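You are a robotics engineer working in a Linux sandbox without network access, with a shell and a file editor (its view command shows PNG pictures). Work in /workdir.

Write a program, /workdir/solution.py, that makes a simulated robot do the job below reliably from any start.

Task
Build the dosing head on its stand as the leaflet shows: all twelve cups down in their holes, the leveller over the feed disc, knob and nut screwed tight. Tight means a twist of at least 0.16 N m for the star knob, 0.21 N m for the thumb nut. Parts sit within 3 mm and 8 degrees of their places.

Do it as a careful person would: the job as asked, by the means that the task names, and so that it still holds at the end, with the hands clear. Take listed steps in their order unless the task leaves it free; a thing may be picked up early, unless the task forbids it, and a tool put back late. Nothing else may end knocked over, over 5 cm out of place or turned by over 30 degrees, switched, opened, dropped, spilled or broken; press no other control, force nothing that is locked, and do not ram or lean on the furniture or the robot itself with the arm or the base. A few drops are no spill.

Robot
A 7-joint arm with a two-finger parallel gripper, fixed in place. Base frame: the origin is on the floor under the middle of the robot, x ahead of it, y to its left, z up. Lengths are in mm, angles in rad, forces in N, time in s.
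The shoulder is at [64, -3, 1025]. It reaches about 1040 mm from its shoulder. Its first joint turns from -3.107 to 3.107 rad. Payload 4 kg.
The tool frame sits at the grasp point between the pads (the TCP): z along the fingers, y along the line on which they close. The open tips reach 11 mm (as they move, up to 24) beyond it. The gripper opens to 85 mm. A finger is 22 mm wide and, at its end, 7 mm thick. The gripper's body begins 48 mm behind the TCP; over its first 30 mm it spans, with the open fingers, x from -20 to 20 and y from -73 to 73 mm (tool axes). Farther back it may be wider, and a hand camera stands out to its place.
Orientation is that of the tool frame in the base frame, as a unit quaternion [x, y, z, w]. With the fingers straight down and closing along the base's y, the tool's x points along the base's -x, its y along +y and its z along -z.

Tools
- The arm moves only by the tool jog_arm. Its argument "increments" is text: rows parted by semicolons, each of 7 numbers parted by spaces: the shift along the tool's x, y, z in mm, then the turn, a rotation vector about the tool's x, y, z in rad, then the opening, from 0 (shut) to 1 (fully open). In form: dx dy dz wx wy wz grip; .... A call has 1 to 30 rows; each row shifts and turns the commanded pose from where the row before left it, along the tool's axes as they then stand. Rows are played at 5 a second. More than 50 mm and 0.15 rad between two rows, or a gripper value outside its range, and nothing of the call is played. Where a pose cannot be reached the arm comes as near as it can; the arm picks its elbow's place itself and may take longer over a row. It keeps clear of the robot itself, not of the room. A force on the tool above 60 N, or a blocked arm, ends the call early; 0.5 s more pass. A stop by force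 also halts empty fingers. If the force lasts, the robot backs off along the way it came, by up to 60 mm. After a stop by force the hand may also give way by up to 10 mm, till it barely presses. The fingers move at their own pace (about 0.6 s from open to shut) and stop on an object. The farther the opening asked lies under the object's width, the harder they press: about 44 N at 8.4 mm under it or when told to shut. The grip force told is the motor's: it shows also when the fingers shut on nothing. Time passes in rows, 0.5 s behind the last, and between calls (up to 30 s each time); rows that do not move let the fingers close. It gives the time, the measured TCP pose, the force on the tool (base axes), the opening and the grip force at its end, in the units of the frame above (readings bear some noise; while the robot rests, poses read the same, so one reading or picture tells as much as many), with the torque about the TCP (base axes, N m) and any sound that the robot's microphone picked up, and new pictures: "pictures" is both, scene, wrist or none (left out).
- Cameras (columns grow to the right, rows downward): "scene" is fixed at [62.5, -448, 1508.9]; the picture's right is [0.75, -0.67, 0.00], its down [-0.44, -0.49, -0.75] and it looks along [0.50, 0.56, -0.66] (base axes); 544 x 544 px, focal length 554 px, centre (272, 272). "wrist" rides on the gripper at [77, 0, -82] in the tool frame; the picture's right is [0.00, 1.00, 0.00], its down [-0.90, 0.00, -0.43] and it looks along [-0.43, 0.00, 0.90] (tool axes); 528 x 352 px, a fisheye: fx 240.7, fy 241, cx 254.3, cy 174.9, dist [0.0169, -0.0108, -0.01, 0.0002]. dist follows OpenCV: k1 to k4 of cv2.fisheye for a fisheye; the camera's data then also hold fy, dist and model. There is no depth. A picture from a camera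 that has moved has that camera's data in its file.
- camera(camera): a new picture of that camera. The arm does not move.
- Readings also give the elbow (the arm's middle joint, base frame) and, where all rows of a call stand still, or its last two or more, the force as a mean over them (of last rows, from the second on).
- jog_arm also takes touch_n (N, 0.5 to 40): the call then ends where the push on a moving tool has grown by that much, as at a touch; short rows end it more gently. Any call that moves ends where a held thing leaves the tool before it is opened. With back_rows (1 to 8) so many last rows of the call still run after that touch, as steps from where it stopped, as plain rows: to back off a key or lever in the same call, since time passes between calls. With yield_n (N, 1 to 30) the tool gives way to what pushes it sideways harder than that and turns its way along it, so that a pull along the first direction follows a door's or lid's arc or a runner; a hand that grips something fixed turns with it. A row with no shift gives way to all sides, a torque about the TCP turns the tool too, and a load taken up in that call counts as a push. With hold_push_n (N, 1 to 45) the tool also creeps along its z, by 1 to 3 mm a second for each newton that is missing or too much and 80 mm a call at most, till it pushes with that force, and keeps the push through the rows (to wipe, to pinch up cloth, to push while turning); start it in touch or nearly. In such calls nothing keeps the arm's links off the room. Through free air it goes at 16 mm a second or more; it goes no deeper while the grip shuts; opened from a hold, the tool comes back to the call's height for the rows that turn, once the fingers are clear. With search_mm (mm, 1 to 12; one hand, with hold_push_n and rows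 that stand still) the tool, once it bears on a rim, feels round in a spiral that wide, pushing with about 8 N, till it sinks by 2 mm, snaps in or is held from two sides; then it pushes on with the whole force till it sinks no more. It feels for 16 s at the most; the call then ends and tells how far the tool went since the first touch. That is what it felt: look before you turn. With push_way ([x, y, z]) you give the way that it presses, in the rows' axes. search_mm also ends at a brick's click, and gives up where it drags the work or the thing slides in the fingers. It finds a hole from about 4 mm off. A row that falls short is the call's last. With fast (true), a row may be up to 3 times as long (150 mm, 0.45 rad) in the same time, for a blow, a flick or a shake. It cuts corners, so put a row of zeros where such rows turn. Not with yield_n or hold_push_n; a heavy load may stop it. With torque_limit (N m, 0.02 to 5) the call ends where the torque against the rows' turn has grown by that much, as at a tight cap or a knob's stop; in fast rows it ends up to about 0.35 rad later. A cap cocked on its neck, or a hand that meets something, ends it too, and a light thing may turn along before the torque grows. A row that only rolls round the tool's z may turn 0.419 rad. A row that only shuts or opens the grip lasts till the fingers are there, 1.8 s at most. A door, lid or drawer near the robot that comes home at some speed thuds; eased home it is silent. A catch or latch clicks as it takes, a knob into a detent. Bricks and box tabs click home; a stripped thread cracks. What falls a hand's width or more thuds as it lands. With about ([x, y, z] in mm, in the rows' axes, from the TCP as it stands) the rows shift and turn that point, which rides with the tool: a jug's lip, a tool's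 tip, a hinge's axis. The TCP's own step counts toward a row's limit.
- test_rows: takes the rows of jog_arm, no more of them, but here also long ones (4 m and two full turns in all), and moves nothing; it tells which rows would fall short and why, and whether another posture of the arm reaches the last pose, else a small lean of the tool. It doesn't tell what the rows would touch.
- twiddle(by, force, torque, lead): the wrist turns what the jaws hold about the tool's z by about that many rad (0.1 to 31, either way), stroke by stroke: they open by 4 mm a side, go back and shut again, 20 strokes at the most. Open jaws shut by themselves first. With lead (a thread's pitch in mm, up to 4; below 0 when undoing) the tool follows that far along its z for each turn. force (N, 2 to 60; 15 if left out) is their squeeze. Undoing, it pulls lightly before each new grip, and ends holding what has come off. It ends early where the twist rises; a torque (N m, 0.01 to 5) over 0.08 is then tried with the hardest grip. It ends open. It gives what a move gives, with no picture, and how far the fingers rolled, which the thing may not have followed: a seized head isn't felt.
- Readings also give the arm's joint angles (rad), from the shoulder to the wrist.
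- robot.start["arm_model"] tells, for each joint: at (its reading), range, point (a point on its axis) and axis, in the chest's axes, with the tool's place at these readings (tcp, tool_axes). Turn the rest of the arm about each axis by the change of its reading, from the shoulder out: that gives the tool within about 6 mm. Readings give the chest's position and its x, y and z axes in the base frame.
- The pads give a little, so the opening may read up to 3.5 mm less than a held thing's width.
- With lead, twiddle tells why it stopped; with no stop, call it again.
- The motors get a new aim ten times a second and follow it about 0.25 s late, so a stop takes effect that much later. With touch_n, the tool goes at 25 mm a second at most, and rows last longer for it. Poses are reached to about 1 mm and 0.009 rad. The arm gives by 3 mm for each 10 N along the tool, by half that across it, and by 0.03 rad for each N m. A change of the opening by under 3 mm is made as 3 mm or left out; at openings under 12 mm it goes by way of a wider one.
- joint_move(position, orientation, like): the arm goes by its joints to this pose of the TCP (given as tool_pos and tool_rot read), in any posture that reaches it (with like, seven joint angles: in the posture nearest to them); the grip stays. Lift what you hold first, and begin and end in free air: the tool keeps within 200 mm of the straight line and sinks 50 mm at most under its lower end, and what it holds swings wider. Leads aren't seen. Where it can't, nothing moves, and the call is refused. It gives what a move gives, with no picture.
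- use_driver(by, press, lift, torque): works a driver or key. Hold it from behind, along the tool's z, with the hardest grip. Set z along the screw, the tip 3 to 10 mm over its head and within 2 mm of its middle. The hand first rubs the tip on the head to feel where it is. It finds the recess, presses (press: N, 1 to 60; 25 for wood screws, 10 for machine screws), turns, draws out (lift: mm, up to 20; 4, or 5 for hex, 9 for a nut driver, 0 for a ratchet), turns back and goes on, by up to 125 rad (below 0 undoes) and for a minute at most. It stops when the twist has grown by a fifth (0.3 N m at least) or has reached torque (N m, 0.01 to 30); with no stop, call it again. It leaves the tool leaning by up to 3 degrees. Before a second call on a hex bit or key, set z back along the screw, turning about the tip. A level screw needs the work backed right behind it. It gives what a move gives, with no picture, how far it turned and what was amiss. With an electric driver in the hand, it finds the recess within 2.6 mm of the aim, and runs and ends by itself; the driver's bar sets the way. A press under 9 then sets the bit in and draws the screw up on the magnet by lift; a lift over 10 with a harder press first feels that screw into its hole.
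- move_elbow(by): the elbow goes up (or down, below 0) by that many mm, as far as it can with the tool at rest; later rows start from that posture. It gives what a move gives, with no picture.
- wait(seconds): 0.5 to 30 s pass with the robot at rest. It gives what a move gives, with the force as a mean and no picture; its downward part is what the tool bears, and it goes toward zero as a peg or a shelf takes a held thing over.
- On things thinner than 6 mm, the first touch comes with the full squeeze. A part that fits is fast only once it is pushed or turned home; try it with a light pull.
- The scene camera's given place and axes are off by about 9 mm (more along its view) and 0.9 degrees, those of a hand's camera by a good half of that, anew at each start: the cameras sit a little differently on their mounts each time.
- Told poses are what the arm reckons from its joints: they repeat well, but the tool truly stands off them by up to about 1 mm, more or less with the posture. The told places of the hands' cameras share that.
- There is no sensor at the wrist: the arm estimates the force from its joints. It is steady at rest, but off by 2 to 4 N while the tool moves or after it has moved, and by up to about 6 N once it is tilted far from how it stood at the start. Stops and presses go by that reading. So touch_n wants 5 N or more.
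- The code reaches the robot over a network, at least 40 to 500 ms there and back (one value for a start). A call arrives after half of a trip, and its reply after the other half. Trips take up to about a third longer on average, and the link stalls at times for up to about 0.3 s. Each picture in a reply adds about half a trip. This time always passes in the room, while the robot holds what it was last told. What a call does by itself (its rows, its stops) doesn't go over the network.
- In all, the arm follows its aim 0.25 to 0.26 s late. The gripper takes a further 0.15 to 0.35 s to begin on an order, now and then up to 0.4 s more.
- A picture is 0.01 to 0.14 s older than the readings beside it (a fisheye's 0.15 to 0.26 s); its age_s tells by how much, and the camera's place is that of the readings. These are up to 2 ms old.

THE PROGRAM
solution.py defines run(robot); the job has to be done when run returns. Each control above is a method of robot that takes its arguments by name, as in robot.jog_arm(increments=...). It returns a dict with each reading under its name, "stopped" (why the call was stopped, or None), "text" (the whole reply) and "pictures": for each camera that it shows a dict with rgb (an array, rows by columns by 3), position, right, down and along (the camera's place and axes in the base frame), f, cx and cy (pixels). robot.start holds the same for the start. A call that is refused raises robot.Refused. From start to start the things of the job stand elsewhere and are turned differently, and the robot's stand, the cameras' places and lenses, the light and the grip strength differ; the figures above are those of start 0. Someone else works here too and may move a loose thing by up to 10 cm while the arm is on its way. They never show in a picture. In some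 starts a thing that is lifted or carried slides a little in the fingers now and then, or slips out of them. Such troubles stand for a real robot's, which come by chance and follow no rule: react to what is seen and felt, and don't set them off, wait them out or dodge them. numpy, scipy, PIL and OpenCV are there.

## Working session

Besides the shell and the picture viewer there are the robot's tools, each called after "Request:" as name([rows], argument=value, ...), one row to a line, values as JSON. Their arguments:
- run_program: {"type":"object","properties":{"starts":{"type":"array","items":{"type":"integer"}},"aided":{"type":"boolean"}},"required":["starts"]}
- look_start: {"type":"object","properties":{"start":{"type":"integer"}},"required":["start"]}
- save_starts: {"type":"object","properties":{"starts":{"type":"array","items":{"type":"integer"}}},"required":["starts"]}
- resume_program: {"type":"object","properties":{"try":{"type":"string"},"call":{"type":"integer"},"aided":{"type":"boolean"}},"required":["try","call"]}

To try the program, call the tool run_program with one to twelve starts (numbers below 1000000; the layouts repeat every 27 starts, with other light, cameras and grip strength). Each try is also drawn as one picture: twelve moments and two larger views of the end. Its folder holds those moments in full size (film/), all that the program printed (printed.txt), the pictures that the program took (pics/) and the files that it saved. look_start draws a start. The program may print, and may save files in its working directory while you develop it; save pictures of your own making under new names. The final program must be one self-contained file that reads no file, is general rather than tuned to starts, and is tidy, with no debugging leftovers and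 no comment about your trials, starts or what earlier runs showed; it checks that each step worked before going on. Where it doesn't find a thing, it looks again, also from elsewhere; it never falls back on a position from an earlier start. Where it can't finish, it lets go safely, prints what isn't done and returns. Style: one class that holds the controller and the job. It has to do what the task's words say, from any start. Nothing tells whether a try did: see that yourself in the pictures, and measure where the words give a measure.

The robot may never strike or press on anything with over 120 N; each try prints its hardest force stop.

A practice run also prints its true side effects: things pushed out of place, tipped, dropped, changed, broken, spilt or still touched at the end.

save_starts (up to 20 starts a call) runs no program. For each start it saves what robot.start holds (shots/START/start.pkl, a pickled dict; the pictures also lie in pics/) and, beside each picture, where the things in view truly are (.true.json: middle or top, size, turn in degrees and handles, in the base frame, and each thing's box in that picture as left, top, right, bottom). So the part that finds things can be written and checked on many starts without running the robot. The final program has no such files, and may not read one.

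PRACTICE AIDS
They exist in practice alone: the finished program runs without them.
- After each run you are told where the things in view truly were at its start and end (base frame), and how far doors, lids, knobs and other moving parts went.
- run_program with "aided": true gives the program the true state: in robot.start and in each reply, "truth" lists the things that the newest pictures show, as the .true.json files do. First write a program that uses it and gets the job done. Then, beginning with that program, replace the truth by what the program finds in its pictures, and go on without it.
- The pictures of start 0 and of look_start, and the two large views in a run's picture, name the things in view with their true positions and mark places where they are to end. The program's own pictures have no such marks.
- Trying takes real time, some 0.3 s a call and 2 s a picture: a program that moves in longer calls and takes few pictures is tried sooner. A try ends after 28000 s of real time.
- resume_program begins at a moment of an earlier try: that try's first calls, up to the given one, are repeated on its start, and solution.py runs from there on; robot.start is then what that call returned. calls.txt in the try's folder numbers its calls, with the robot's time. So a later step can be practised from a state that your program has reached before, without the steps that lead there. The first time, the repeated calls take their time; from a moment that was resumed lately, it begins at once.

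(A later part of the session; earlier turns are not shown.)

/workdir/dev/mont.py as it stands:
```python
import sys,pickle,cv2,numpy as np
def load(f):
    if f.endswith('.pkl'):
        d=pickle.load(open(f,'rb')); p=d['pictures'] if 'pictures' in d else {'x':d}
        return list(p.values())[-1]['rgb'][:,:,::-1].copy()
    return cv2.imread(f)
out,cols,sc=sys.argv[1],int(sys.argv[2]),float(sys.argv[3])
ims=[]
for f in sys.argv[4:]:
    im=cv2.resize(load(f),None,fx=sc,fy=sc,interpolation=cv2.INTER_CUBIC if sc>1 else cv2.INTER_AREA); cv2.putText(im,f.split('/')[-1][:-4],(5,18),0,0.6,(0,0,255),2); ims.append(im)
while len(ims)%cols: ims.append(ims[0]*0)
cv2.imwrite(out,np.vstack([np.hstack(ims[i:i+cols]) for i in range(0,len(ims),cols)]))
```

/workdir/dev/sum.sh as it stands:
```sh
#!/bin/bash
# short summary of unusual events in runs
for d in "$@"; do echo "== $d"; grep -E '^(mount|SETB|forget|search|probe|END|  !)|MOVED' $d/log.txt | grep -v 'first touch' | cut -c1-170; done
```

```bash
cd /workdir; dev/sum.sh runs/015_start{4,5,6,7,24}; echo; grep -vE '^(  \[pic|seen)' runs/015_start15/log.txt | cut -c1-190 | sed -n '7,200p' | awk '!/^(entry|close|release)/' | head -90
```

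```text
== runs/015_start4
mount 52 [ 0.74 -1.37 -2.01] [663.94 110.18]
forget wide cup [694. 482.]
SETBACK the fingers met something beside the wide cup
search [-0.29 -2.71  0.  ] 0.0450893677550539 stopped in row 3: it sank and bears again, or is held from two sides; the commanded pose is now the measured one
search [-0.28 -1.17  0.  ] 9.041003684723478 stopped in row 3: it sank and bears again, or is held from two sides; the commanded pose is now the measured one
END cpu 55 left 0
== runs/015_start5
mount 51 [-0.25 -3.58  7.83] [614.68 209.78]
forget wide cup [485. 555.]
forget wide cup [463. 585.]
END cpu 57 left 0
== runs/015_start6
mount 43 [-1.44  3.77  0.36] [615.02 160.72]
forget narrow cup [383.  29.]
END cpu 58 left 0
== runs/015_start7
mount 48 [-2.7  -0.15 -5.97] [664.69 109.8 ]
search [ 0.95 -2.04  0.  ] 0.561011591343231 stopped in row 3: it sank and bears again, or is held from two sides; the commanded pose is now the measured one
END cpu 54 left 0
== runs/015_start24
mount 41 [-3.76  4.27  2.79] [604.83 335.1 ]
forget wide cup [185. 565.]
SETBACK the leveller cannot be gripped where it stands
SETBACK the leveller cannot be gripped where it stands
SETBACK the leveller cannot be gripped where it stands
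END cpu 52 left 2

mount 48 [1.45 4.77 7.4 ] [605.21 335.44]
STEP thrust bush 72.7
plan thrust bush 13.5 (np.float64(0.5), 32, 4)
grasp [-5.13  0.21 24.3 ] [-5.15  0.12 24.29] [0.85] 31.7
hold [0.86] 0.86 [-0.01  0.05 -0.21] 0.86 [-0.15  0.15  0.08] [-0.  0.] true-believed [-0.7  0.5  0.1] tilt 0 1.17 
lowered 0.1 0.0
proud [0. 0. 1. 0.] 0.51 0.51 true-believed [-1.2  0.6  0. ] tilt 0
STEP cup disc 123.2
plan cup disc 6.1 (np.float64(0.0), 32, 12)
grasp [-0.3   0.48 23.7 ] [-0.64 -0.3  23.7 ] [0.93] 31.7
  ! call 59 144.3 [471.9, 507.8, 912.6] 21.1 ['stopped in row 4: the held thing left the tool; the commanded pose is now the measured one']
SETBACK the cup disc slipped out of the fingers
STEP cup disc 144.3
plan cup disc 6.1 (np.float64(0.0), 32, 12)
grasp [-0.3  -0.44 23.2 ] [-0.21 -0.14 23.2 ] [0.94] 31.7
hold [0.87] 0.87 [-0.07  0.11  0.48] 0.87 [-0.13  0.23  0.52] [0. 0.] true-believed [-0.8  0.7 -0.8] tilt 0 0.65 
lowered 0.6 0.0
proud [0. 0. 1. 0.] 0.82 0.82 true-believed [-1.2  0.6  0. ] tilt 0
disc [605.03 335.47] 14.7 [0.81]
STEP wide cup 190.2
plan wide cup 9.6 (np.float64(0.3), 38, 17)
forget wide cup [385. 613.]
forget wide cup [303. 656.]
grasp [-2.9  -0.14 21.82] [-3.15 -0.04 21.74] [0.61] 36.7
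hold [0.78] 0.78 [ 0.   -0.01  0.06] 0.8 [2.85 0.68 2.46] [-0.07 -0.02] true-believed [-1.  -0.1  0.1] tilt 0 0.26 
disc [605.44 335.65] 14.7 [0.86]
lowered 9.7 9.6
proud [0. 0. 0. 0.] 0.92 0.92 true-believed [-1.3 -0.3  0.2] tilt 1
STEP wide cup 230.6
plan wide cup 7.5 (np.float64(0.1), 38, 17)
grasp [-1.56  0.03 22.76] [-1.72  0.21 22.74] [0.6] 37.7
hold [0.74] 0.74 [-0.    0.    0.12] 0.77 [-1.04 -0.43 -0.25] [0.03 0.02] true-believed [-0.9 -0.   0.5] tilt 0 0.52 
disc [605.17 335.65] 14.1 [0.6]
lowered 7.1 7.1
proud [ 0.  0. -1.  0.] 0.91 0.91 true-believed [-0.5  1.1  0.2] tilt 0
STEP wide cup 268.8
plan wide cup 4.8 (np.float64(0.0), 38, 17)
forget wide cup [484. 305.]
plan wide cup 4.8 (np.float64(0.0), 38, 17)
grasp [ 0.09  0.4  22.2 ] [ 0.02  0.15 22.2 ] [0.61] 37.7
hold [0.72] 0.72 [ 0.03 -0.01 -0.08] 0.78 [-0.49 -2.32 -1.83] [0.01 0.04] true-believed [-0.6  0.8  0.4] tilt 0 1.18 
disc [605.55 335.37] 14.9 [0.81]
lowered 7.0 6.8
proud [ 0.  0. -1.  0.] 0.87 0.87 true-believed [-1.7  1.3  0.2] tilt 0
STEP wide cup 316.0
plan wide cup 5.1 (np.float64(0.0), 38, 17)
grasp [ 0.32  0.4  22.1 ] [ 0.16  0.21 22.1 ] [0.64] 37.7
hold [0.77] 0.79 [ 0.01 -0.01  0.46] 0.85 [-1.38  0.85 -0.57] [ 0.03 -0.02] true-believed [-1.3 -0.   0.2] tilt 0 -0.79 
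disc [605.38 336.12] 14.8 [0.83]
lowered 7.2 6.9
proud [0. 0. 0. 0.] 0.9 0.9 true-believed [-1.7  0.1  0.2] tilt 0
STEP wide cup 355.0
plan wide cup 6.8 (np.float64(0.0), 38, 17)
grasp [-0.07 -0.25 22.8 ] [-0.03 -0.15 22.8 ] [0.71] 37.2
  ! call 166 375.1 [398.2, 307.3, 914.1] 9.6 ['stopped in row 4: the held thing left the tool; the commanded pose is now the measured one']
SETBACK the wide cup slipped out of the fingers
STEP wide cup 375.1
plan wide cup 6.7 (np.float64(0.0), 38, 17)
grasp [ 0.36  0.29 22.9 ] [ 0.31  0.05 22.9 ] [0.6] 36.7
hold [0.72] 0.71 [ 0.02 -0.01  0.18] 0.7 [ 1.62  4.71 -2.31] [-0.05 -0.17]  1.31 
disc [605.43 335.77] 14.1 [0.79]
lowered 10.4 10.5
proud [0. 0. 0. 0.] 0.89 0.89 
STEP wide cup 411.1
forget post sleeve [388. 245.]
plan wide cup 7.5 (np.float64(0.0), 38, 17)
grasp [-0.15 -0.26 22.3 ] [-0.31 -0.24 22.3 ] [0.33] 31.7
hold [0.54] 0.54 [-0.    0.    0.26] 0.71 [ 2.91 -2.08 -3.14] [-0.2   0.13] true-believed [ 0.4 -0.8 -0.6] tilt 179 -0.52 
disc [605.73 335.55] 14.1 [0.59]
lowered 22.9 10.9
hold [0.5] 0.62 [ 0.02 -0.02 -5.23] 0.69 [ 2.02 -1.43 -3.64] [-0.15  0.1 ] true-believed [ 0.8 -0.4  5. ] tilt 179 -0.53 
SETBACK the wide cup does not go in
STEP wide cup 634.0
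hold [0.58] 0.6 [ 0.01 -0.03  0.77] 0.71 [ 1.82 -0.91  2.14] [-0.13  0.06] true-believed [ 0.5 -0.4  5.6] tilt 179 -0.39 
disc [605.14 336.08] 14.7 [0.59]
lowered 17.6 6.0
hold [0.56] 0.56 [-0.   -0.01  0.09] 0.63 [-3.66  2.04 -1.65] [ 0.01 -0.01] true-believed [ 1.3 -0.3  5.1] tilt 179 -0.39 
SETBACK the wide cup does not go in
STEP wide cup 738.4
hold [0.57] 0.59 [ 0.   -0.02  0.62] 0.59 [-3.61  2.21 -1.1 ] [ 0.01 -0.02] true-believed [ 1.  -0.6  5.2] tilt 179 -0.39 
disc [604.94 336.06] 14.5 [0.59]
lowered 18.0 6.8
hold [0.59] 0.59 [ 0.02 -0.02  0.28] 0.67 [ 1.16 -0.4   0.78] [-0.1   0.05] true-believed [ 0.4 -0.4  5.1] tilt 179 -0.4 
SETBACK the wide cup does not go in
END cpu 58 left 13
```

```bash
cd /workdir && grep -h '^seen' runs/015_start24/log.txt | head -1 | tr ')' '\n' | grep -E 'leveller|nut'; grep -E '^(leaflet|calib|plan lev)' runs/015_start24/log.txt; grep -B8 -A3 'fingers met' runs/015_start4/log.txt | cut -c1-200;  python3 dev/mont.py v/a.png 2 1.3 runs/015_start24/film/$(ls runs/015_start24/film | tail -1) runs/015_start15/film/$(ls runs/015_start15/film | sed -n 8p); ls runs/015_start15/film
```

```text
, ('leveller', [943.7, 225.8], 0.7
, ('thumb nut', [867.9, 96.1], 0.62
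calibrated [604.86 335.4  740.  ] -0.784181984846655 [-4.17  3.45  1.19] [0.76]
leaflet [(0.8540339469909668, array([718.38, 454.29]), np.float64(40.40752548829508))]
plan leveller 100.0 None
plan leveller 100.0 None
plan leveller 100.0 None
plan leveller 100.0 None
plan leveller 100.0 None
plan leveller 100.0 None
seen [('wide cup', [600.8, 452.6], 0.69), ('wide cup', [690.5, 485.0], 0.66), ('wide cup', [606.0, 551.7], 0.43)]
  [pic 28 call 73]
forget wide cup [694. 482.]
plan wide cup 9.1 (np.float64(0.4), 38, 17)
  [pic 29 call 76]
seen [('wide cup', [605.7, 552.1], 0.71)]
  [pic 30 call 78]
close [ 0.08 -0.17] 0.86 [ 0.65 -1.34 -2.01]
SETBACK the fingers met something beside the wide cup
STEP wide cup 176.8
plan wide cup 9.0 (np.float64(0.3), 38, 17)
  [pic 31 call 84]
00_0s.png
01_26s.png
02_62s.png
03_105s.png
04_153s.png
05_193s.png
06_274s.png
07_346s.png
08_481s.png
09_596s.png
10_774s.png
11_842s.png
```

View /workdir/v/a.png

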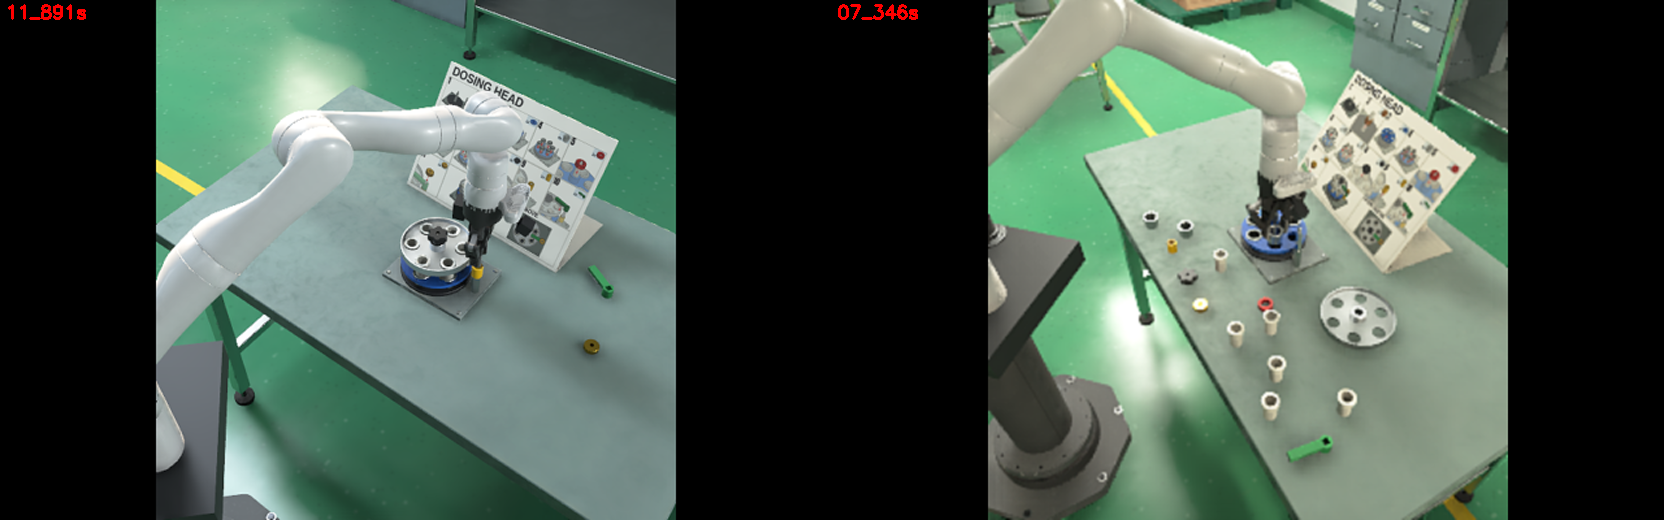

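```bash
cd /workdir && wc -l src/*.py && cat src/a_head.py src/b_shapes.py src/c_hand.py
```

```text
   63 src/a_head.py
  173 src/b_shapes.py
   79 src/c_hand.py
  286 src/d_vision.py
  684 src/e_job.py
 1285 total
"""Builds the dosing head on its stand, in the order of the leaflet.

Lengths are in mm and angles in rad. A pose is a 4 x 4 matrix in the base frame; a part's own frame
lies in the middle of its underside, z along its axis. The hand's attitude is given by a heading (the
side on which its camera stands) and a lean (how far the fingers point towards that side).
"""
import itertools
from types import SimpleNamespace

import cv2
import numpy as np
from scipy.optimize import least_squares
from scipy.spatial.transform import Rotation

TURN = 2 * np.pi
SIXTHS = np.arange(6) * TURN / 6
UP = np.array([0.0, 0.0, 1.0])
BENCH = 740.0           # height of the bench's top
HOLE_PITCH = 52.0       # from a disc's middle to its holes
POST_OFFSET = 97.0      # from the spindle to the side post


# ---------------------------------------------------------------- geometry

def wrap(angle, period=TURN):
    return (angle + period / 2) % period - period / 2


def unit(angle):
    return np.stack([np.cos(angle), np.sin(angle), np.zeros_like(angle, float)], -1)


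def frame(position=(0, 0, 0), turn=(0, 0, 0)):
    pose = np.eye(4)
    pose[:3, :3] = Rotation.from_rotvec(np.array(turn, float)).as_matrix()
    pose[:3, 3] = position
    return pose


def upright(position, yaw=0.0):
    return frame(position, UP * yaw)


def shifted(pose, shift):
    return frame(shift) @ pose


def apply(pose, points):
    return points @ pose[:3, :3].T + pose[:3, 3]


def yaw_of(pose):
    return np.arctan2(pose[1, 0], pose[0, 0])


def gap(a, b):
    """Level distance between two poses."""
    return np.hypot(*(a[:2, 3] - b[:2, 3]))


def grid(*axes):
    return np.array(list(itertools.product(*axes)), float)


# ---------------------------------------------------------------- the things of the job

def loop(points):
    """A closed curve as rows of point and tangent."""
    tangents = np.roll(points, -1, 0) - np.roll(points, 1, 0)
    return np.hstack([points, tangents / np.linalg.norm(tangents, axis=1, keepdims=True)])


def circle(radius, z, centre=(0, 0, 0)):
    count = int(np.clip(2.2 * radius, 10, 72))
    return loop(radius * unit(np.arange(count) * TURN / count) + centre + UP * z)


def line(a, b, step=4.0):
    a, b = np.array(a, float), np.array(b, float)
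    length = np.linalg.norm(b - a)
    count = max(2, int(length / step))
    points = a + (b - a) * (np.arange(count)[:, None] + 0.5) / count
    return np.hstack([points, np.tile((b - a) / length, (count, 1))])


def polygon(corners, z, step):
    corners = [(x, y, z) for x, y in corners]
    return np.vstack([line(a, b, step) for a, b in zip(corners, corners[1:] + corners[:1])])


def holes(radius, z):
    return np.vstack([circle(radius, z, HOLE_PITCH * unit(a)) for a in SIXTHS + TURN / 12])


def star(radius, z):
    angles = np.arange(60) * TURN / 60
    return loop(radius * (1 + 0.145 * np.cos(6 * angles))[:, None] * unit(angles) + UP * z)


def make_kind(name, colour, face, patch, walls, edges, period=0.0, bulk=None, grips=()):
    """One sort of thing.

    colour: log(red / green), log(blue / green), their spread, and the range of its brightness
        relative to the picture's
    face: height of the top face by which it is sought; patch: points of that face
    walls: its round bodies as (x, radius, foot, top)
    edges: its other edges; period: the turn after which it looks the same (0: it is round)
    bulk: the room that it takes, as (x, inner radius, outer radius, top)
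    grips: the ways to hold it
    """
    rims = [circle(r, z, (x, 0, 0)) for x, r, foot, top in walls for z in (foot, top)[top - foot < 4:]]
    bulk = [(x, 0, r, top) for x, r, _, top in walls] if bulk is None else bulk
    return SimpleNamespace(name=name, colour=colour, face=face, patch=np.vstack(patch)[:, :3], walls=walls,
                           edges=np.vstack(rims + edges), period=period, bulk=bulk, grips=grips,
                           height=max(b[3] for b in bulk), radius=max(abs(b[0]) + b[2] for b in bulk))


def make_grip(width, tips, floor=0.0, x=0.0, headings=None):
    """The fingers close to width at x, their tips at the height tips and clear of the height floor."""
    return SimpleNamespace(width=width, tips=tips, floor=floor, x=x, headings=headings)


def ring_kind(name, colour, bore, walls, *tips):
    _, radius, _, height = walls[0]
    return make_kind(name, colour, height, [circle((radius + bore) / 2, height)], walls, [circle(bore, height)],
                     grips=[make_grip(2 * radius, z) for z in tips])


PLATE = [(115, 80), (-85, 80), (-85, -80), (115, -80)]
BASE_DISC = make_kind('base disc', (-0.02, 0.03, 0.15, 0.3, 0.8), 18, [circle(r, 18) for r in (35, 50, 68)],
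                      [(0, 76, 10, 18)], [])
STAND = make_kind(
    'stand', BASE_DISC.colour, 18, [BASE_DISC.patch], BASE_DISC.walls,
    [polygon(PLATE, 10, 9.0)] + [circle(4.5, 13, (x - 10 * np.sign(x), y - 10 * np.sign(y), 0)) for x, y in PLATE],
    bulk=[(0, 0, 76, 18), (0, 0, 9.6, 96), (0, 0, 4, 114), (POST_OFFSET, 0, 9, 58), (POST_OFFSET, 0, 7, 106),
          (POST_OFFSET, 0, 4, 122)])
BUSH = ring_kind('thrust bush', (0.3, -0.55, 0.25, 0.3, 3.0), 10.1, [(0, 16, 0, 16)], 4)
SPACER = ring_kind('dose spacer', (0.9, -0.05, 0.4, 0.3, 3.0), 10.1, [(0, 16, 0, 12)], 3)
SLEEVE = ring_kind('post sleeve', (0.08, -0.8, 0.35, 0.5, 3.0), 7.4, [(0, 11, 0, 26)], 11)
NUT = ring_kind('thumb nut', (0.16, -0.9, 0.3, 0.3, 3.0), 3.9, [(0, 14.6, 7.5, 16)], 5)
WIDE_CUP = ring_kind('wide cup', (-0.06, -0.02, 0.16, 0.4, 3.0), 13.7, [(0, 19, 26.5, 27.5), (0, 16, 0, 26.5)], 17, 23)
NARROW_CUP = ring_kind('narrow cup', (0.0, -0.02, 0.13, 1.15, 3.0), 10.6, [(0, 16, 45, 47), (0, 12.3, 0, 45)], 35, 42)
CUP_DISC = make_kind(
    'cup disc', (-0.42, 0.36, 0.28, 0.3, 3.0), 8, [circle(27, 8), circle(71, 8)], [(0, 75, 0, 8), (0, 15.6, 8, 26)],
    [holes(16.6, 8)], TURN / 6, grips=[make_grip(32, 12, floor=8)])
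FEED_DISC = make_kind(
    'feed disc', (-0.03, 0.0, 0.14, 0.85, 3.0), 6, [circle(27, 6), circle(68, 6)], [(0, 15.6, 6, 24)],
    [holes(12.9, 6), circle(75, 16)], TURN / 6, bulk=[(0, 0, 75, 6), (0, 71, 75, 16), (0, 0, 16, 24)],
    grips=[make_grip(32, 10, floor=6)])
KNOB = make_kind(
    'star knob', (-0.02, 0.0, 0.16, 0.05, 0.75), 22, [circle(8, 22), circle(14, 22)], [],
    [star(17.7, 22), star(18.6, 10.5)] + [circle(3.8, 22)] * 3, TURN / 6, bulk=[(0, 0, 22, 22)],
    grips=[make_grip(39, 8, headings=tuple(SIXTHS))])
KNOB.walls = [(0, 16, 12, 22)]
LEVELLER = make_kind(
    'leveller', (-0.7, -0.46, 0.28, 0.3, 3.0), 20, [line((-62, 0, 20), (-8, 0, 20))], [],
    [circle(11, 20)[circle(11, 20)[:, 0] > -6], polygon([(5.2, 5.2), (-5.2, 5.2), (-5.2, -5.2), (5.2, -5.2)], 20, 2.0),
     line((-10, 7.8, 20), (-66, 7.8, 20)), line((-10, -7.8, 20), (-66, -7.8, 20)), line((-66, -7, 20), (-66, 7, 20))],
    TURN, bulk=[(0, 0, 11, 20)] + [(x, 0, 8, 20) for x in range(-58, -10, 6)],
    grips=[make_grip(16, 8, x=-24, headings=(0, np.pi)), make_grip(77, 8, x=-27.5, headings=(np.pi / 2, -np.pi / 2))])
LEAFLET_WIDTH, LEAFLET_DEPTH, LEAFLET_HEIGHT = 430.0, 165.0, 260.0
LEAFLET_FOOT = make_kind(
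    'leaflet', (0.0, -0.04, 0.12, 1.1, 3.0), 0, [line((x, -205, 0), (x, 205, 0)) for x in (4, 8, 14)], [],
    [line((0, -210, 0), (0, 210, 0))], TURN, bulk=[(0, 0, 210, 0)])
COUNTS = [(CUP_DISC, 1), (FEED_DISC, 1), (LEVELLER, 1), (SPACER, 1), (KNOB, 1), (SLEEVE, 1), (BUSH, 1), (NUT, 1),
          (NARROW_CUP, 6), (WIDE_CUP, 6)]


def make_step(kind, place, foot, entry, drop=0.0, inside=0.0, plumb=False):
    """Where a part goes: on the spindle, on the post, or into the holes of a disc.

    foot, entry: height of its underside over the bench when it is home, and when it first meets the work
    drop: how far above home the hand may plan to let it go, to slide down by itself
    inside: how far above home it counts as put in; plumb: it needs an upright hand
    """
    return SimpleNamespace(kind=kind, place=place, foot=foot, entry=entry, drop=drop, inside=inside, plumb=plumb)


STEPS = ([make_step(BUSH, 'spindle', 18, 114, drop=12, inside=20), make_step(CUP_DISC, 'spindle', 34, 114, drop=3)]
         + [make_step(WIDE_CUP, CUP_DISC, 19, 42, drop=13, inside=16)] * 6
         + [make_step(SPACER, 'spindle', 60, 114, drop=8, inside=12), make_step(FEED_DISC, 'spindle', 72, 114)]
         + [make_step(NARROW_CUP, FEED_DISC, 36, 78, drop=18, inside=26)] * 6
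         + [make_step(KNOB, 'spindle', 96, 114, inside=12.5, plumb=True), make_step(SLEEVE, 'post', 58, 122, inside=8),
            make_step(LEVELLER, 'post', 84, 122, plumb=True), make_step(NUT, 'post', 104, 122, inside=12.5, plumb=True)])


def make_thing(kind, pose, score=1.0):
    return SimpleNamespace(kind=kind, pose=pose, score=score)


def on_bench(thing):
    return thing.pose[2, 3] < BENCH + 1


def top_of(kind):
    """The kind as it shows once it is fitted: its top face alone."""
    return SimpleNamespace(**{**vars(kind), 'edges': kind.edges[kind.edges[:, 2] >= kind.face]})


def columns_of(thing):
    """The room that a thing takes, as upright columns (x, y, inner radius, outer radius, top)."""
    return [(*apply(thing.pose, np.array([x, 0, 0.0]))[:2], inner, outer, thing.pose[2, 3] + top)
            for x, inner, outer, top in thing.kind.bulk]


def body_points(kind):
    return np.vstack([circle(outer, z, (x, 0, 0))[:, :3] for x, _, outer, top in kind.bulk for z in (0, top)])


def hidden(points, eye, walls):
    """Which points a thing's own round bodies hide from the eye (all in the thing's frame)."""
    ray = eye - points
    rise = np.where(abs(ray[:, 2]) < 1e-6, 1e-6, ray[:, 2])
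    blocked = np.zeros(len(points), bool)
    for x, radius, foot, top in walls:
        near, far = np.sort([(foot + 0.2 - points[:, 2]) / rise, (top - 0.2 - points[:, 2]) / rise], axis=0)
        start = points[:, :2] - (x, 0)
        closest = -(start * ray[:, :2]).sum(1) / ((ray[:, :2] ** 2).sum(1) + 1e-9)
        closest = np.clip(closest, np.maximum(near, 0), np.maximum(far, 0))
        blocked |= (far > 0) & (np.linalg.norm(start + closest[:, None] * ray[:, :2], axis=1) < radius - 0.02)
    return blocked


def outline(kind, pose, eye):
    """The edges of a thing that show from the eye, in the thing's frame."""
    eye = apply(np.linalg.inv(pose), eye)
    edges = [kind.edges]
    for x, radius, foot, top in kind.walls:
        distance = np.hypot(eye[0] - x, eye[1])
        if distance > 1.5 * radius and top - foot > 10:
            for side in (-1, 1):
                at = (x, 0, 0) + radius * unit(np.arctan2(eye[1], eye[0] - x) + side * np.arccos(radius / distance))
                edges.append(line(at + UP * foot, at + UP * top, 3.0))
    edges = np.vstack(edges)
    return edges[~hidden(edges[:, :3], eye, kind.walls)]


# ---------------------------------------------------------------- hand and arm

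FULL_OPENING = 85.0
UPPER_ARM, FOREARM, HAND_LENGTH = 420.8, 314.4, 309.5


def fingertip(opening):
    """How far the fingertips reach beyond the TCP."""
    return 24 - 57 + np.sqrt(57 ** 2 - (opening / 2 - 6) ** 2)


def hand_blocks(opening):
    """The hand in the tool frame, each block as two rectangles (x from, x to, y from, y to, z)."""
    y, z = opening / 2, fingertip(opening)
    finger = [((-11, 11, y, y + 7.5, z), (-11, 11, y, y + 7.5, z - 38)),
              ((-11, 11, y + 7, y + 12, z - 6), (-11, 11, y + 7, y + 15, z - 30)),
              ((-14, 14, y + 7, y + 16, z - 30), (-14, 14, y + 7, y + 29, z - 41)),
              ((-14, 14, y + 14, y + 29, z - 41), (-14, 14, 54, 73, -74)),
              ((-20, 20, y, y + 14, z - 37), (-20, 20, 6, 24, -81))]
    mirrored = [tuple((a, b, -d, -c, e) for a, b, c, d, e in block) for block in finger]
    return finger + mirrored + [((-20, 20, -22, 22, -48), (-24, 24, -44, 44, -82)),
                                ((-38, 38, -44, 44, -84), (-40, 40, -40, 40, -135)),
                                ((-52, -28, -18, 18, -84), (-52, -28, -18, 18, -120)),
                                ((62, 102, -24, 24, -76), (66, 102, -24, 24, -115)),
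                                ((-46, 86, -48, 48, -135), (-46, 86, -48, 48, -165)),
                                ((-46, 46, -46, 46, -165), (-46, 46, -46, 46, -340))]


def block_surface(block, step):
    low, high = np.array(block, float)
    size = np.maximum(low[[1, 3]] - low[[0, 2]], high[[1, 3]] - high[[0, 2]]).tolist() + [abs(high - low)[2:].max()]
    share = grid(*[np.linspace(0, 1, int(np.ceil(s / step)) + 1) for s in size])
    share = share[((share == 0) | (share == 1)).any(1)]
    x0, x1, y0, y1, z = (low + share[:, 2:] * (high - low)).T
    return np.stack([x0 + share[:, 0] * (x1 - x0), y0 + share[:, 1] * (y1 - y0), z], 1)


def hand_cloud(opening):
    return np.vstack([block_surface(b, 5.5 if b[0][4] > -60 else 13.0) for b in hand_blocks(opening)])


def attitude(heading, lean):
    return upright((0, 0, 0), heading) @ frame(turn=(0, -lean, 0)) @ np.diag([1.0, -1.0, -1.0, 1.0])


def heading_of(tools):
    return np.arctan2(tools[..., 0, 1], -tools[..., 1, 1])


def lean_of(tool):
    return np.arccos(np.clip(-tool[2, 2], -1, 1))


def wrist_of(tools):
    return tools[..., :3, 3] - HAND_LENGTH * tools[..., :3, 2]


def grasp(grip, heading, lean):
    """The tool's pose in the frame of the part that it holds. A leaning hand grips near its pads' low corner."""
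    aside = min(10 * np.sin(lean), 6)
    tips = max(grip.tips, grip.floor + 2 + (11 - aside) * np.sin(lean))
    return frame((grip.x, 0, tips)) @ attitude(heading, lean) @ frame((aside, 0, -fingertip(grip.width)))


def strain(shoulder, tools):
    """How awkward tool poses are for the arm with its elbow up: 0 when easy, 100 or more when unfit."""
    wrist, fingers = wrist_of(tools) - shoulder, tools[..., :3, 2]
    reach, bearing = np.linalg.norm(wrist, axis=-1), np.arctan2(wrist[..., 1], wrist[..., 0])
    slope = np.arcsin(wrist[..., 2] / reach) - np.arccos(
        np.clip((FOREARM ** 2 + reach ** 2 - UPPER_ARM ** 2) / (2 * FOREARM * reach), -1, 1))
    outward, aside = (fingers * unit(bearing)).sum(-1), (fingers * unit(bearing + np.pi / 2)).sum(-1)
    straight = outward * np.cos(slope) + fingers[..., 2] * np.sin(slope)
    bend = outward * np.sin(slope) - fingers[..., 2] * np.cos(slope) + 0.5 * abs(aside)
    roll = abs(wrap(heading_of(tools) - bearing))
    unfit = (reach > 727) | (reach < 258) | (straight < -0.35) | (bend < 0.12) | (roll > 2.6)
    return (100.0 * unfit + (np.maximum(0, 0.5 - bend) / 0.15) ** 2 + (np.maximum(0, reach - 690) / 22) ** 2
            + 0.2 * roll ** 2)
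```

```bash
cd /workdir && cat src/d_vision.py
```

```text
# ---------------------------------------------------------------- seeing

MOUNT_SPREAD = (5, 5, 10, 0.01, 0.01, 0.01)     # how far the wrist camera may be off its told pose


def tool_pose(reply):
    return frame(reply['tool_pos'], Rotation.from_quat(reply['tool_rot']).as_rotvec())


def make_view(reply, mount):
    """The wrist picture of a reply, ready for measuring. mount corrects the camera's told pose."""
    picture = reply['pictures']['wrist']
    axes = np.array([picture['right'], picture['down'], picture['along']], float).T
    view = SimpleNamespace(
        told=frame(picture['position'], Rotation.from_matrix(axes).as_rotvec()), tool=tool_pose(reply),
        opening=reply['grip_width'], focal=np.array([picture['f'], picture['fy']]),
        centre=np.array([picture['cx'], picture['cy']]), lens=[*picture['dist'][::-1], 1.0],
        image=cv2.GaussianBlur(picture['rgb'].astype(np.float32), (0, 0), 0.6))
    view.field = edge_field(view.image, 3.0)
    remount(view, mount)
    return view


def remount(view, mount):
    """Sets the camera's pose and marks the pixels that show the room rather than the hand."""
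    view.camera = view.told @ mount
    rows, columns = np.indices(view.image.shape[:2])
    view.clear = (np.hypot(columns - view.centre[0], rows - view.centre[1]) < 0.96 * view.focal[0]).astype(np.float32)
    hand = [apply(view.tool, block_surface(block, 12.0)) for block in hand_blocks(view.opening)[:11]]
    view.clear = cv2.erode(without(view, hand).clear, np.ones((5, 5), np.uint8), borderValue=0)
    view.level = np.median(view.image[view.clear > 0].mean(-1))


def without(view, bodies):
    """The view less the pixels that these convex bodies cover."""
    view = SimpleNamespace(**{**vars(view), 'clear': view.clear.copy()})
    for points in bodies:
        pixels = project(view, points)
        if np.linalg.norm(pixels - view.centre, axis=1).min() < 1.2 * view.focal[0]:
            cv2.fillConvexPoly(view.clear, cv2.convexHull(np.round(pixels).astype(np.int32)), 0)
    return view


def project(view, points, camera=None):
    camera = view.camera if camera is None else camera
    local = (points - camera[:3, 3]) @ camera[:3, :3]
    off_axis = np.hypot(local[..., 0], local[..., 1]) + 1e-9
    angle = np.arctan2(off_axis, local[..., 2])
    scale = angle * np.polyval(view.lens, np.minimum(angle, 1.1) ** 2) / off_axis
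    return local[..., :2] * scale[..., None] * view.focal + view.centre


def sample(image, pixels, method=cv2.INTER_LINEAR):
    flat = pixels.reshape(-1, pixels.shape[-2], 2).astype(np.float32)
    return cv2.remap(image, flat, None, method).reshape(pixels.shape[:-1] + image.shape[2:])


def edge_field(image, noise):
    """For each pixel, twice the angle of its edge's normal, as a vector that is 1 long on clear edges."""
    gx, gy = (cv2.Sobel(image, cv2.CV_32F, *order, scale=1 / 8) for order in ((1, 0), (0, 1)))
    xx, yy, xy = (gx * gx).sum(-1), (gy * gy).sum(-1), (gx * gy).sum(-1)
    return np.stack([xx - yy, 2 * xy], -1) / (xx + yy + noise ** 2)[..., None]


def doubled(tangents):
    """What edge_field shows on edges that run along these unit tangents."""
    x, y = tangents[..., 0], tangents[..., 1]
    return np.stack([y * y - x * x, -2 * x * y], -1)


def likeness(view, kind, rgb):
    """How well colours of this picture suit the kind, from 0 to 1."""
    red, blue, spread, darkest, brightest = kind.colour
    rgb = rgb + 8
    off = (np.log(rgb[..., 0] / rgb[..., 1]) - red) ** 2 + (np.log(rgb[..., 2] / rgb[..., 1]) - blue) ** 2
    light = rgb.mean(-1) / (view.level + 8)
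    off = off / spread ** 2 + (np.log(light / np.clip(light, darkest, brightest)) / 0.15) ** 2
    return np.exp(-0.5 * off)


def edge_pixels(view, edges, poses):
    """Pixels and unit tangents of a thing's edges, for one pose or a stack of them."""
    turned = np.swapaxes(poses[..., :3, :3], -1, -2)
    points = edges[:, :3] @ turned + poses[..., None, :3, 3]
    pixels = project(view, points)
    tangents = project(view, points + 0.1 * edges[:, 3:] @ turned) - pixels
    return pixels, tangents / (np.linalg.norm(tangents, axis=-1, keepdims=True) + 1e-12)


def support(views, kind, poses):
    """How well the pictures' edges bear out each of these poses, from about 0 to 1."""
    poses = np.array(poses).reshape(-1, 4, 4)
    total, count = np.zeros(len(poses)), np.zeros(len(poses))
    for view in views:
        edges = outline(kind, poses[len(poses) // 2], view.camera[:3, 3])
        pixels, tangents = edge_pixels(view, edges, poses)
        clear = sample(view.clear, pixels)
        total += ((sample(view.field, pixels) * doubled(tangents)).sum(-1) * clear).sum(1)
        count += np.maximum(clear.sum(1), 0.4 * len(edges))
    return total / count


def nudge(kind, pose, change):
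    """The pose shifted and turned in its own axes, about the middle of the thing's top face."""
    return pose @ frame(UP * kind.face + change[:3], change[3:6]) @ frame(-UP * kind.face)


def match_edges(view, kind, pose, reach):
    """Looks across each edge of the thing for the picture's edge: points, pixels, normals and weights."""
    edges = outline(kind, pose, view.camera[:3, 3])
    pixels, tangents = edge_pixels(view, edges, pose)
    normals = tangents[:, ::-1] * (1, -1)
    offsets = np.arange(-reach - 0.75, reach + 0.8, 0.25)
    across = pixels[:, None] + offsets[:, None] * normals[:, None]
    profile = sum(sample(view.image, across + side * tangents[:, None], cv2.INTER_CUBIC) for side in (-1, 0, 1)) / 3
    slope = np.linalg.norm(profile[:, 4:] - profile[:, :-4], axis=2)
    before, middle, after, offsets = slope[:, :-2], slope[:, 1:-1], slope[:, 2:], offsets[3:-3]
    merit = np.sqrt(middle) * (middle >= before) * (middle > after) * np.exp(-0.7 * (offsets / reach) ** 2)
    best = np.arange(len(edges)), merit.argmax(1)
    vertex = (before - after)[best] / np.minimum((before - 2 * middle + after)[best], -1e-6) / 8
    found = pixels + (offsets[best[1]] + vertex)[:, None] * normals
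    weights = np.clip((middle[best] - 3) / 15, 0, 1) * (merit[best] > 0) * (sample(view.clear, pixels) > 0.99)
    return edges[:, :3], found, normals, weights


def fit(views, kind, pose, spread, reaches=(3.5, 2.5, 1.5, 1.5), mount=None):
    """Fits a thing's edges to the pictures and returns its pose.

    spread tells how far the pose may be off along and about its own axes. Given a mount and six more
    numbers for it, the camera's mounting is fitted as well and returned with the pose.
    """
    with_mount = mount is not None
    spread = np.array(spread, float)
    free = np.flatnonzero(spread)
    change = np.zeros(len(spread))

    def errors(change, matches):
        placed = nudge(kind, pose, change)
        cameras = [view.told @ mount @ frame(change[6:9], change[9:]) if with_mount else None for view in views]
        return np.concatenate([((project(view, apply(placed, points), camera) - found) * normals).sum(1)
                               for view, camera, (points, found, normals, _) in zip(views, cameras, matches)])

    for reach in reaches:
        for view in views if with_mount else ():
            view.camera = view.told @ mount @ frame(change[6:9], change[9:])
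        matches = [match_edges(view, kind, nudge(kind, pose, change), reach) for view in views]
        trust = np.concatenate([match[3] for match in matches])
        error = errors(change, matches)
        slopes = np.stack([(errors(change + 0.01 * np.diag(spread)[i], matches) - error) / 0.01 for i in free], 1)
        step = np.zeros(len(free))
        for scale in (reach, reach / 2, reach / 4, reach / 4):
            weighted = slopes.T * trust / (1 + ((error + slopes @ step) / scale) ** 2)
            step = -np.linalg.solve(weighted @ slopes + np.eye(len(free)), weighted @ error + change[free] / spread[free])
        change[free] += step * spread[free]
    pose = nudge(kind, pose, change)
    return (pose, mount @ frame(change[6:9], change[9:])) if with_mount else pose


def best_of(views, kind, poses):
    return poses[int(np.argmax(support(views, kind, poses)))]


def locate(view, kind, pose):
    """The pose of an upright thing that is known to within a few mm, and how well the picture bears it out."""
    shifts = grid(np.arange(-3, 3.1, 0.75), np.arange(-3, 3.1, 0.75), [0])
    pose = fit([view], kind, best_of([view], kind, [shifted(pose, shift) for shift in shifts]), upright_spread(kind, 1.0))
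    return pose, support([view], kind, pose)[0]


def overhead(views, kind, xs, ys, z):
    """The pictures laid on the level of the kind's face: mean edge field, colour likeness, and cover."""
    field, like = np.zeros((len(ys), len(xs), 2), np.float32), np.zeros((len(ys), len(xs)), np.float32)
    cover = np.zeros_like(like)
    for view in views:
        eye = view.camera[:3, 3]
        span = 1.15 * (eye[2] - z)
        columns, rows = np.flatnonzero(abs(xs - eye[0]) < span), np.flatnonzero(abs(ys - eye[1]) < span)
        if min(len(columns), len(rows)) < 8:
            continue
        window = np.s_[rows[0]:rows[-1] + 1, columns[0]:columns[-1] + 1]
        x, y = np.meshgrid(xs[columns], ys[rows])
        pixels = project(view, np.stack([x, y, np.full_like(x, z)], -1))
        rgb = sample(view.image, pixels)
        weight = sample(view.clear, pixels) * np.maximum(0, 1 - ((x - eye[0]) ** 2 + (y - eye[1]) ** 2) / span ** 2)
        field[window] += edge_field(rgb, 4.0) * weight[..., None]
        like[window] += likeness(view, kind, rgb) * weight
        cover[window] += weight
    return field / (cover[..., None] + 0.03), like / (cover + 0.03), cover


def stamp(points, values, cell):
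    """A kernel that takes the mean of values times the map, over these points round its middle."""
    half = int(abs(points[:, :2]).max() / cell) + 2
    kernel = np.zeros((2 * half + 1, 2 * half + 1), np.float32)
    index = np.round(points[:, :2] / cell).astype(int) + half
    np.add.at(kernel, (index[:, 1], index[:, 0]), values / len(points))
    return kernel


def candidates(views, kind, low, high, bench, limit, cell=1.5, turns=None):
    """The likeliest upright poses of a kind between two corners of the bench, as (score, pose)."""
    xs, ys = (np.arange(a - kind.radius, b + kind.radius, cell) for a, b in zip(low, high))
    field, like, _ = overhead(views, kind, xs, ys, bench + kind.face)
    edges = kind.edges[kind.edges[:, 2] == kind.face]
    score, yaws = np.zeros_like(like), np.zeros_like(like)
    for yaw in np.arange(*(turns or (0, kind.period)), 4.0 / kind.radius) if kind.period else [0.0]:
        turn = upright((0, 0, 0), yaw)
        points, marks = apply(turn, edges[:, :3]), doubled(apply(turn, edges[:, 3:]))
        shape = sum(cv2.filter2D(field[..., i], -1, stamp(points, marks[:, i], cell)) for i in (0, 1))
        merit = shape * (0.25 + 0.75 * cv2.filter2D(like, -1, stamp(apply(turn, kind.patch), 1.0, cell)))
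        yaws[merit > score] = yaw
        score = np.maximum(score, merit)
    rows, columns = np.nonzero((score == cv2.dilate(score, np.ones((15, 15), np.uint8))) & (score > 0.1))
    found = [(float(score[r, c]), upright((xs[c], ys[r], bench), yaws[r, c])) for r, c in zip(rows, columns)]
    return sorted(found, key=lambda item: -item[0])[:limit]


def calibrate(near, far, pose):
    """The stand's pose and, roughly, the camera's mounting, from near views of the stand and farther ones."""
    pose, mount = fit(near, BASE_DISC, pose, [10, 10, 0, 0, 0, 0, *MOUNT_SPREAD], (16, 10, 6, 3, 2), np.eye(4))
    pose = best_of(near, STAND, [upright(pose[:3, 3], yaw) for yaw in np.arange(0, TURN, 0.01)])
    for view in near + far:
        remount(view, mount)
    return fit(near + far, STAND, pose, [10, 10, 0, 0, 0, 0.05, *MOUNT_SPREAD], (2.5, 2, 1.5, 1.5), mount)


def sight(views, things):
    """Each clear sight of a thing on the bench, as the camera's ray to the middle of its top face."""
    sightings = []
    for view, thing in itertools.product(views, things):
        if thing.kind is not LEVELLER and on_bench(thing) and shows(view, thing):
            pose = fit([view], thing.kind, thing.pose, upright_spread(thing.kind), (2.5, 1.5, 1.5))
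            if support([view], thing.kind, pose)[0] > 0.55:
                ray = apply(np.linalg.inv(view.camera) @ pose, UP * thing.kind.face)
                sightings.append(SimpleNamespace(told=view.told, ray=ray, thing=thing))
    return sightings


def refine_mount(sightings):
    """The camera's mounting under which all sightings of each thing agree best."""
    told, rays = np.array([s.told for s in sightings]), np.array([s.ray for s in sightings])
    heights = np.array([BENCH + s.thing.kind.face for s in sightings])
    noise = 0.2 + np.linalg.norm(rays, axis=1) / 600
    shares = np.array([[one.thing is other.thing for one in sightings] for other in sightings]) / noise ** 2
    shares /= shares.sum(1, keepdims=True)

    def errors(change):
        cameras = told @ frame(*(change * MOUNT_SPREAD).reshape(2, 3))
        ways = np.einsum('nij,nj->ni', cameras[:, :3, :3], rays)
        points = cameras[:, :2, 3] + ways[:, :2] * ((heights - cameras[:, 2, 3]) / ways[:, 2])[:, None]
        return np.concatenate([((points - shares @ points) / noise[:, None]).ravel(), change])

    return frame(*(least_squares(errors, np.zeros(6), loss='soft_l1').x * MOUNT_SPREAD).reshape(2, 3))


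def detect(views, kinds, low, high, bench, cell=1.5):
    """The upright things of these kinds between two corners of the bench, the surest first."""
    found = [(score + (kind.radius > 70), kind, pose) for kind, count in kinds
             for score, pose in candidates(views, kind, low, high, bench, count + 5, cell) if score > 0.42]
    things, counts = [], {kind.name: count for kind, count in kinds}
    for score, kind, pose in sorted(found, key=lambda item: -item[0]):
        thing = make_thing(kind, pose, score)
        if counts[kind.name] and not any(overlap(thing, other) for other in things):
            counts[kind.name] -= 1
            near = sorted(views, key=lambda view: gap(view.camera, pose))[:5]
            thing.pose = fit(near, kind, pose, upright_spread(kind), (2, 1.5, 1.5))
            things.append(thing)
    return things


def upright_spread(kind, spread=2.0):
    """How a thing that stands upright may be off."""
    return [spread, spread, 0, 0, 0, 0.05 if kind.period else 0]


def overlap(one, other):
    return any(np.hypot(a[0] - b[0], a[1] - b[1]) < a[3] + b[3] - 5 for a in columns_of(one) for b in columns_of(other))


def shows(view, thing):
    """Whether the thing's top would lie plainly in this view."""
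    points = apply(thing.pose, thing.kind.patch)
    steep = gap(view.camera, thing.pose) < 0.8 * (view.camera[2, 3] - points[0, 2])
    return steep and sample(view.clear, project(view, points)).mean() > 0.9
```

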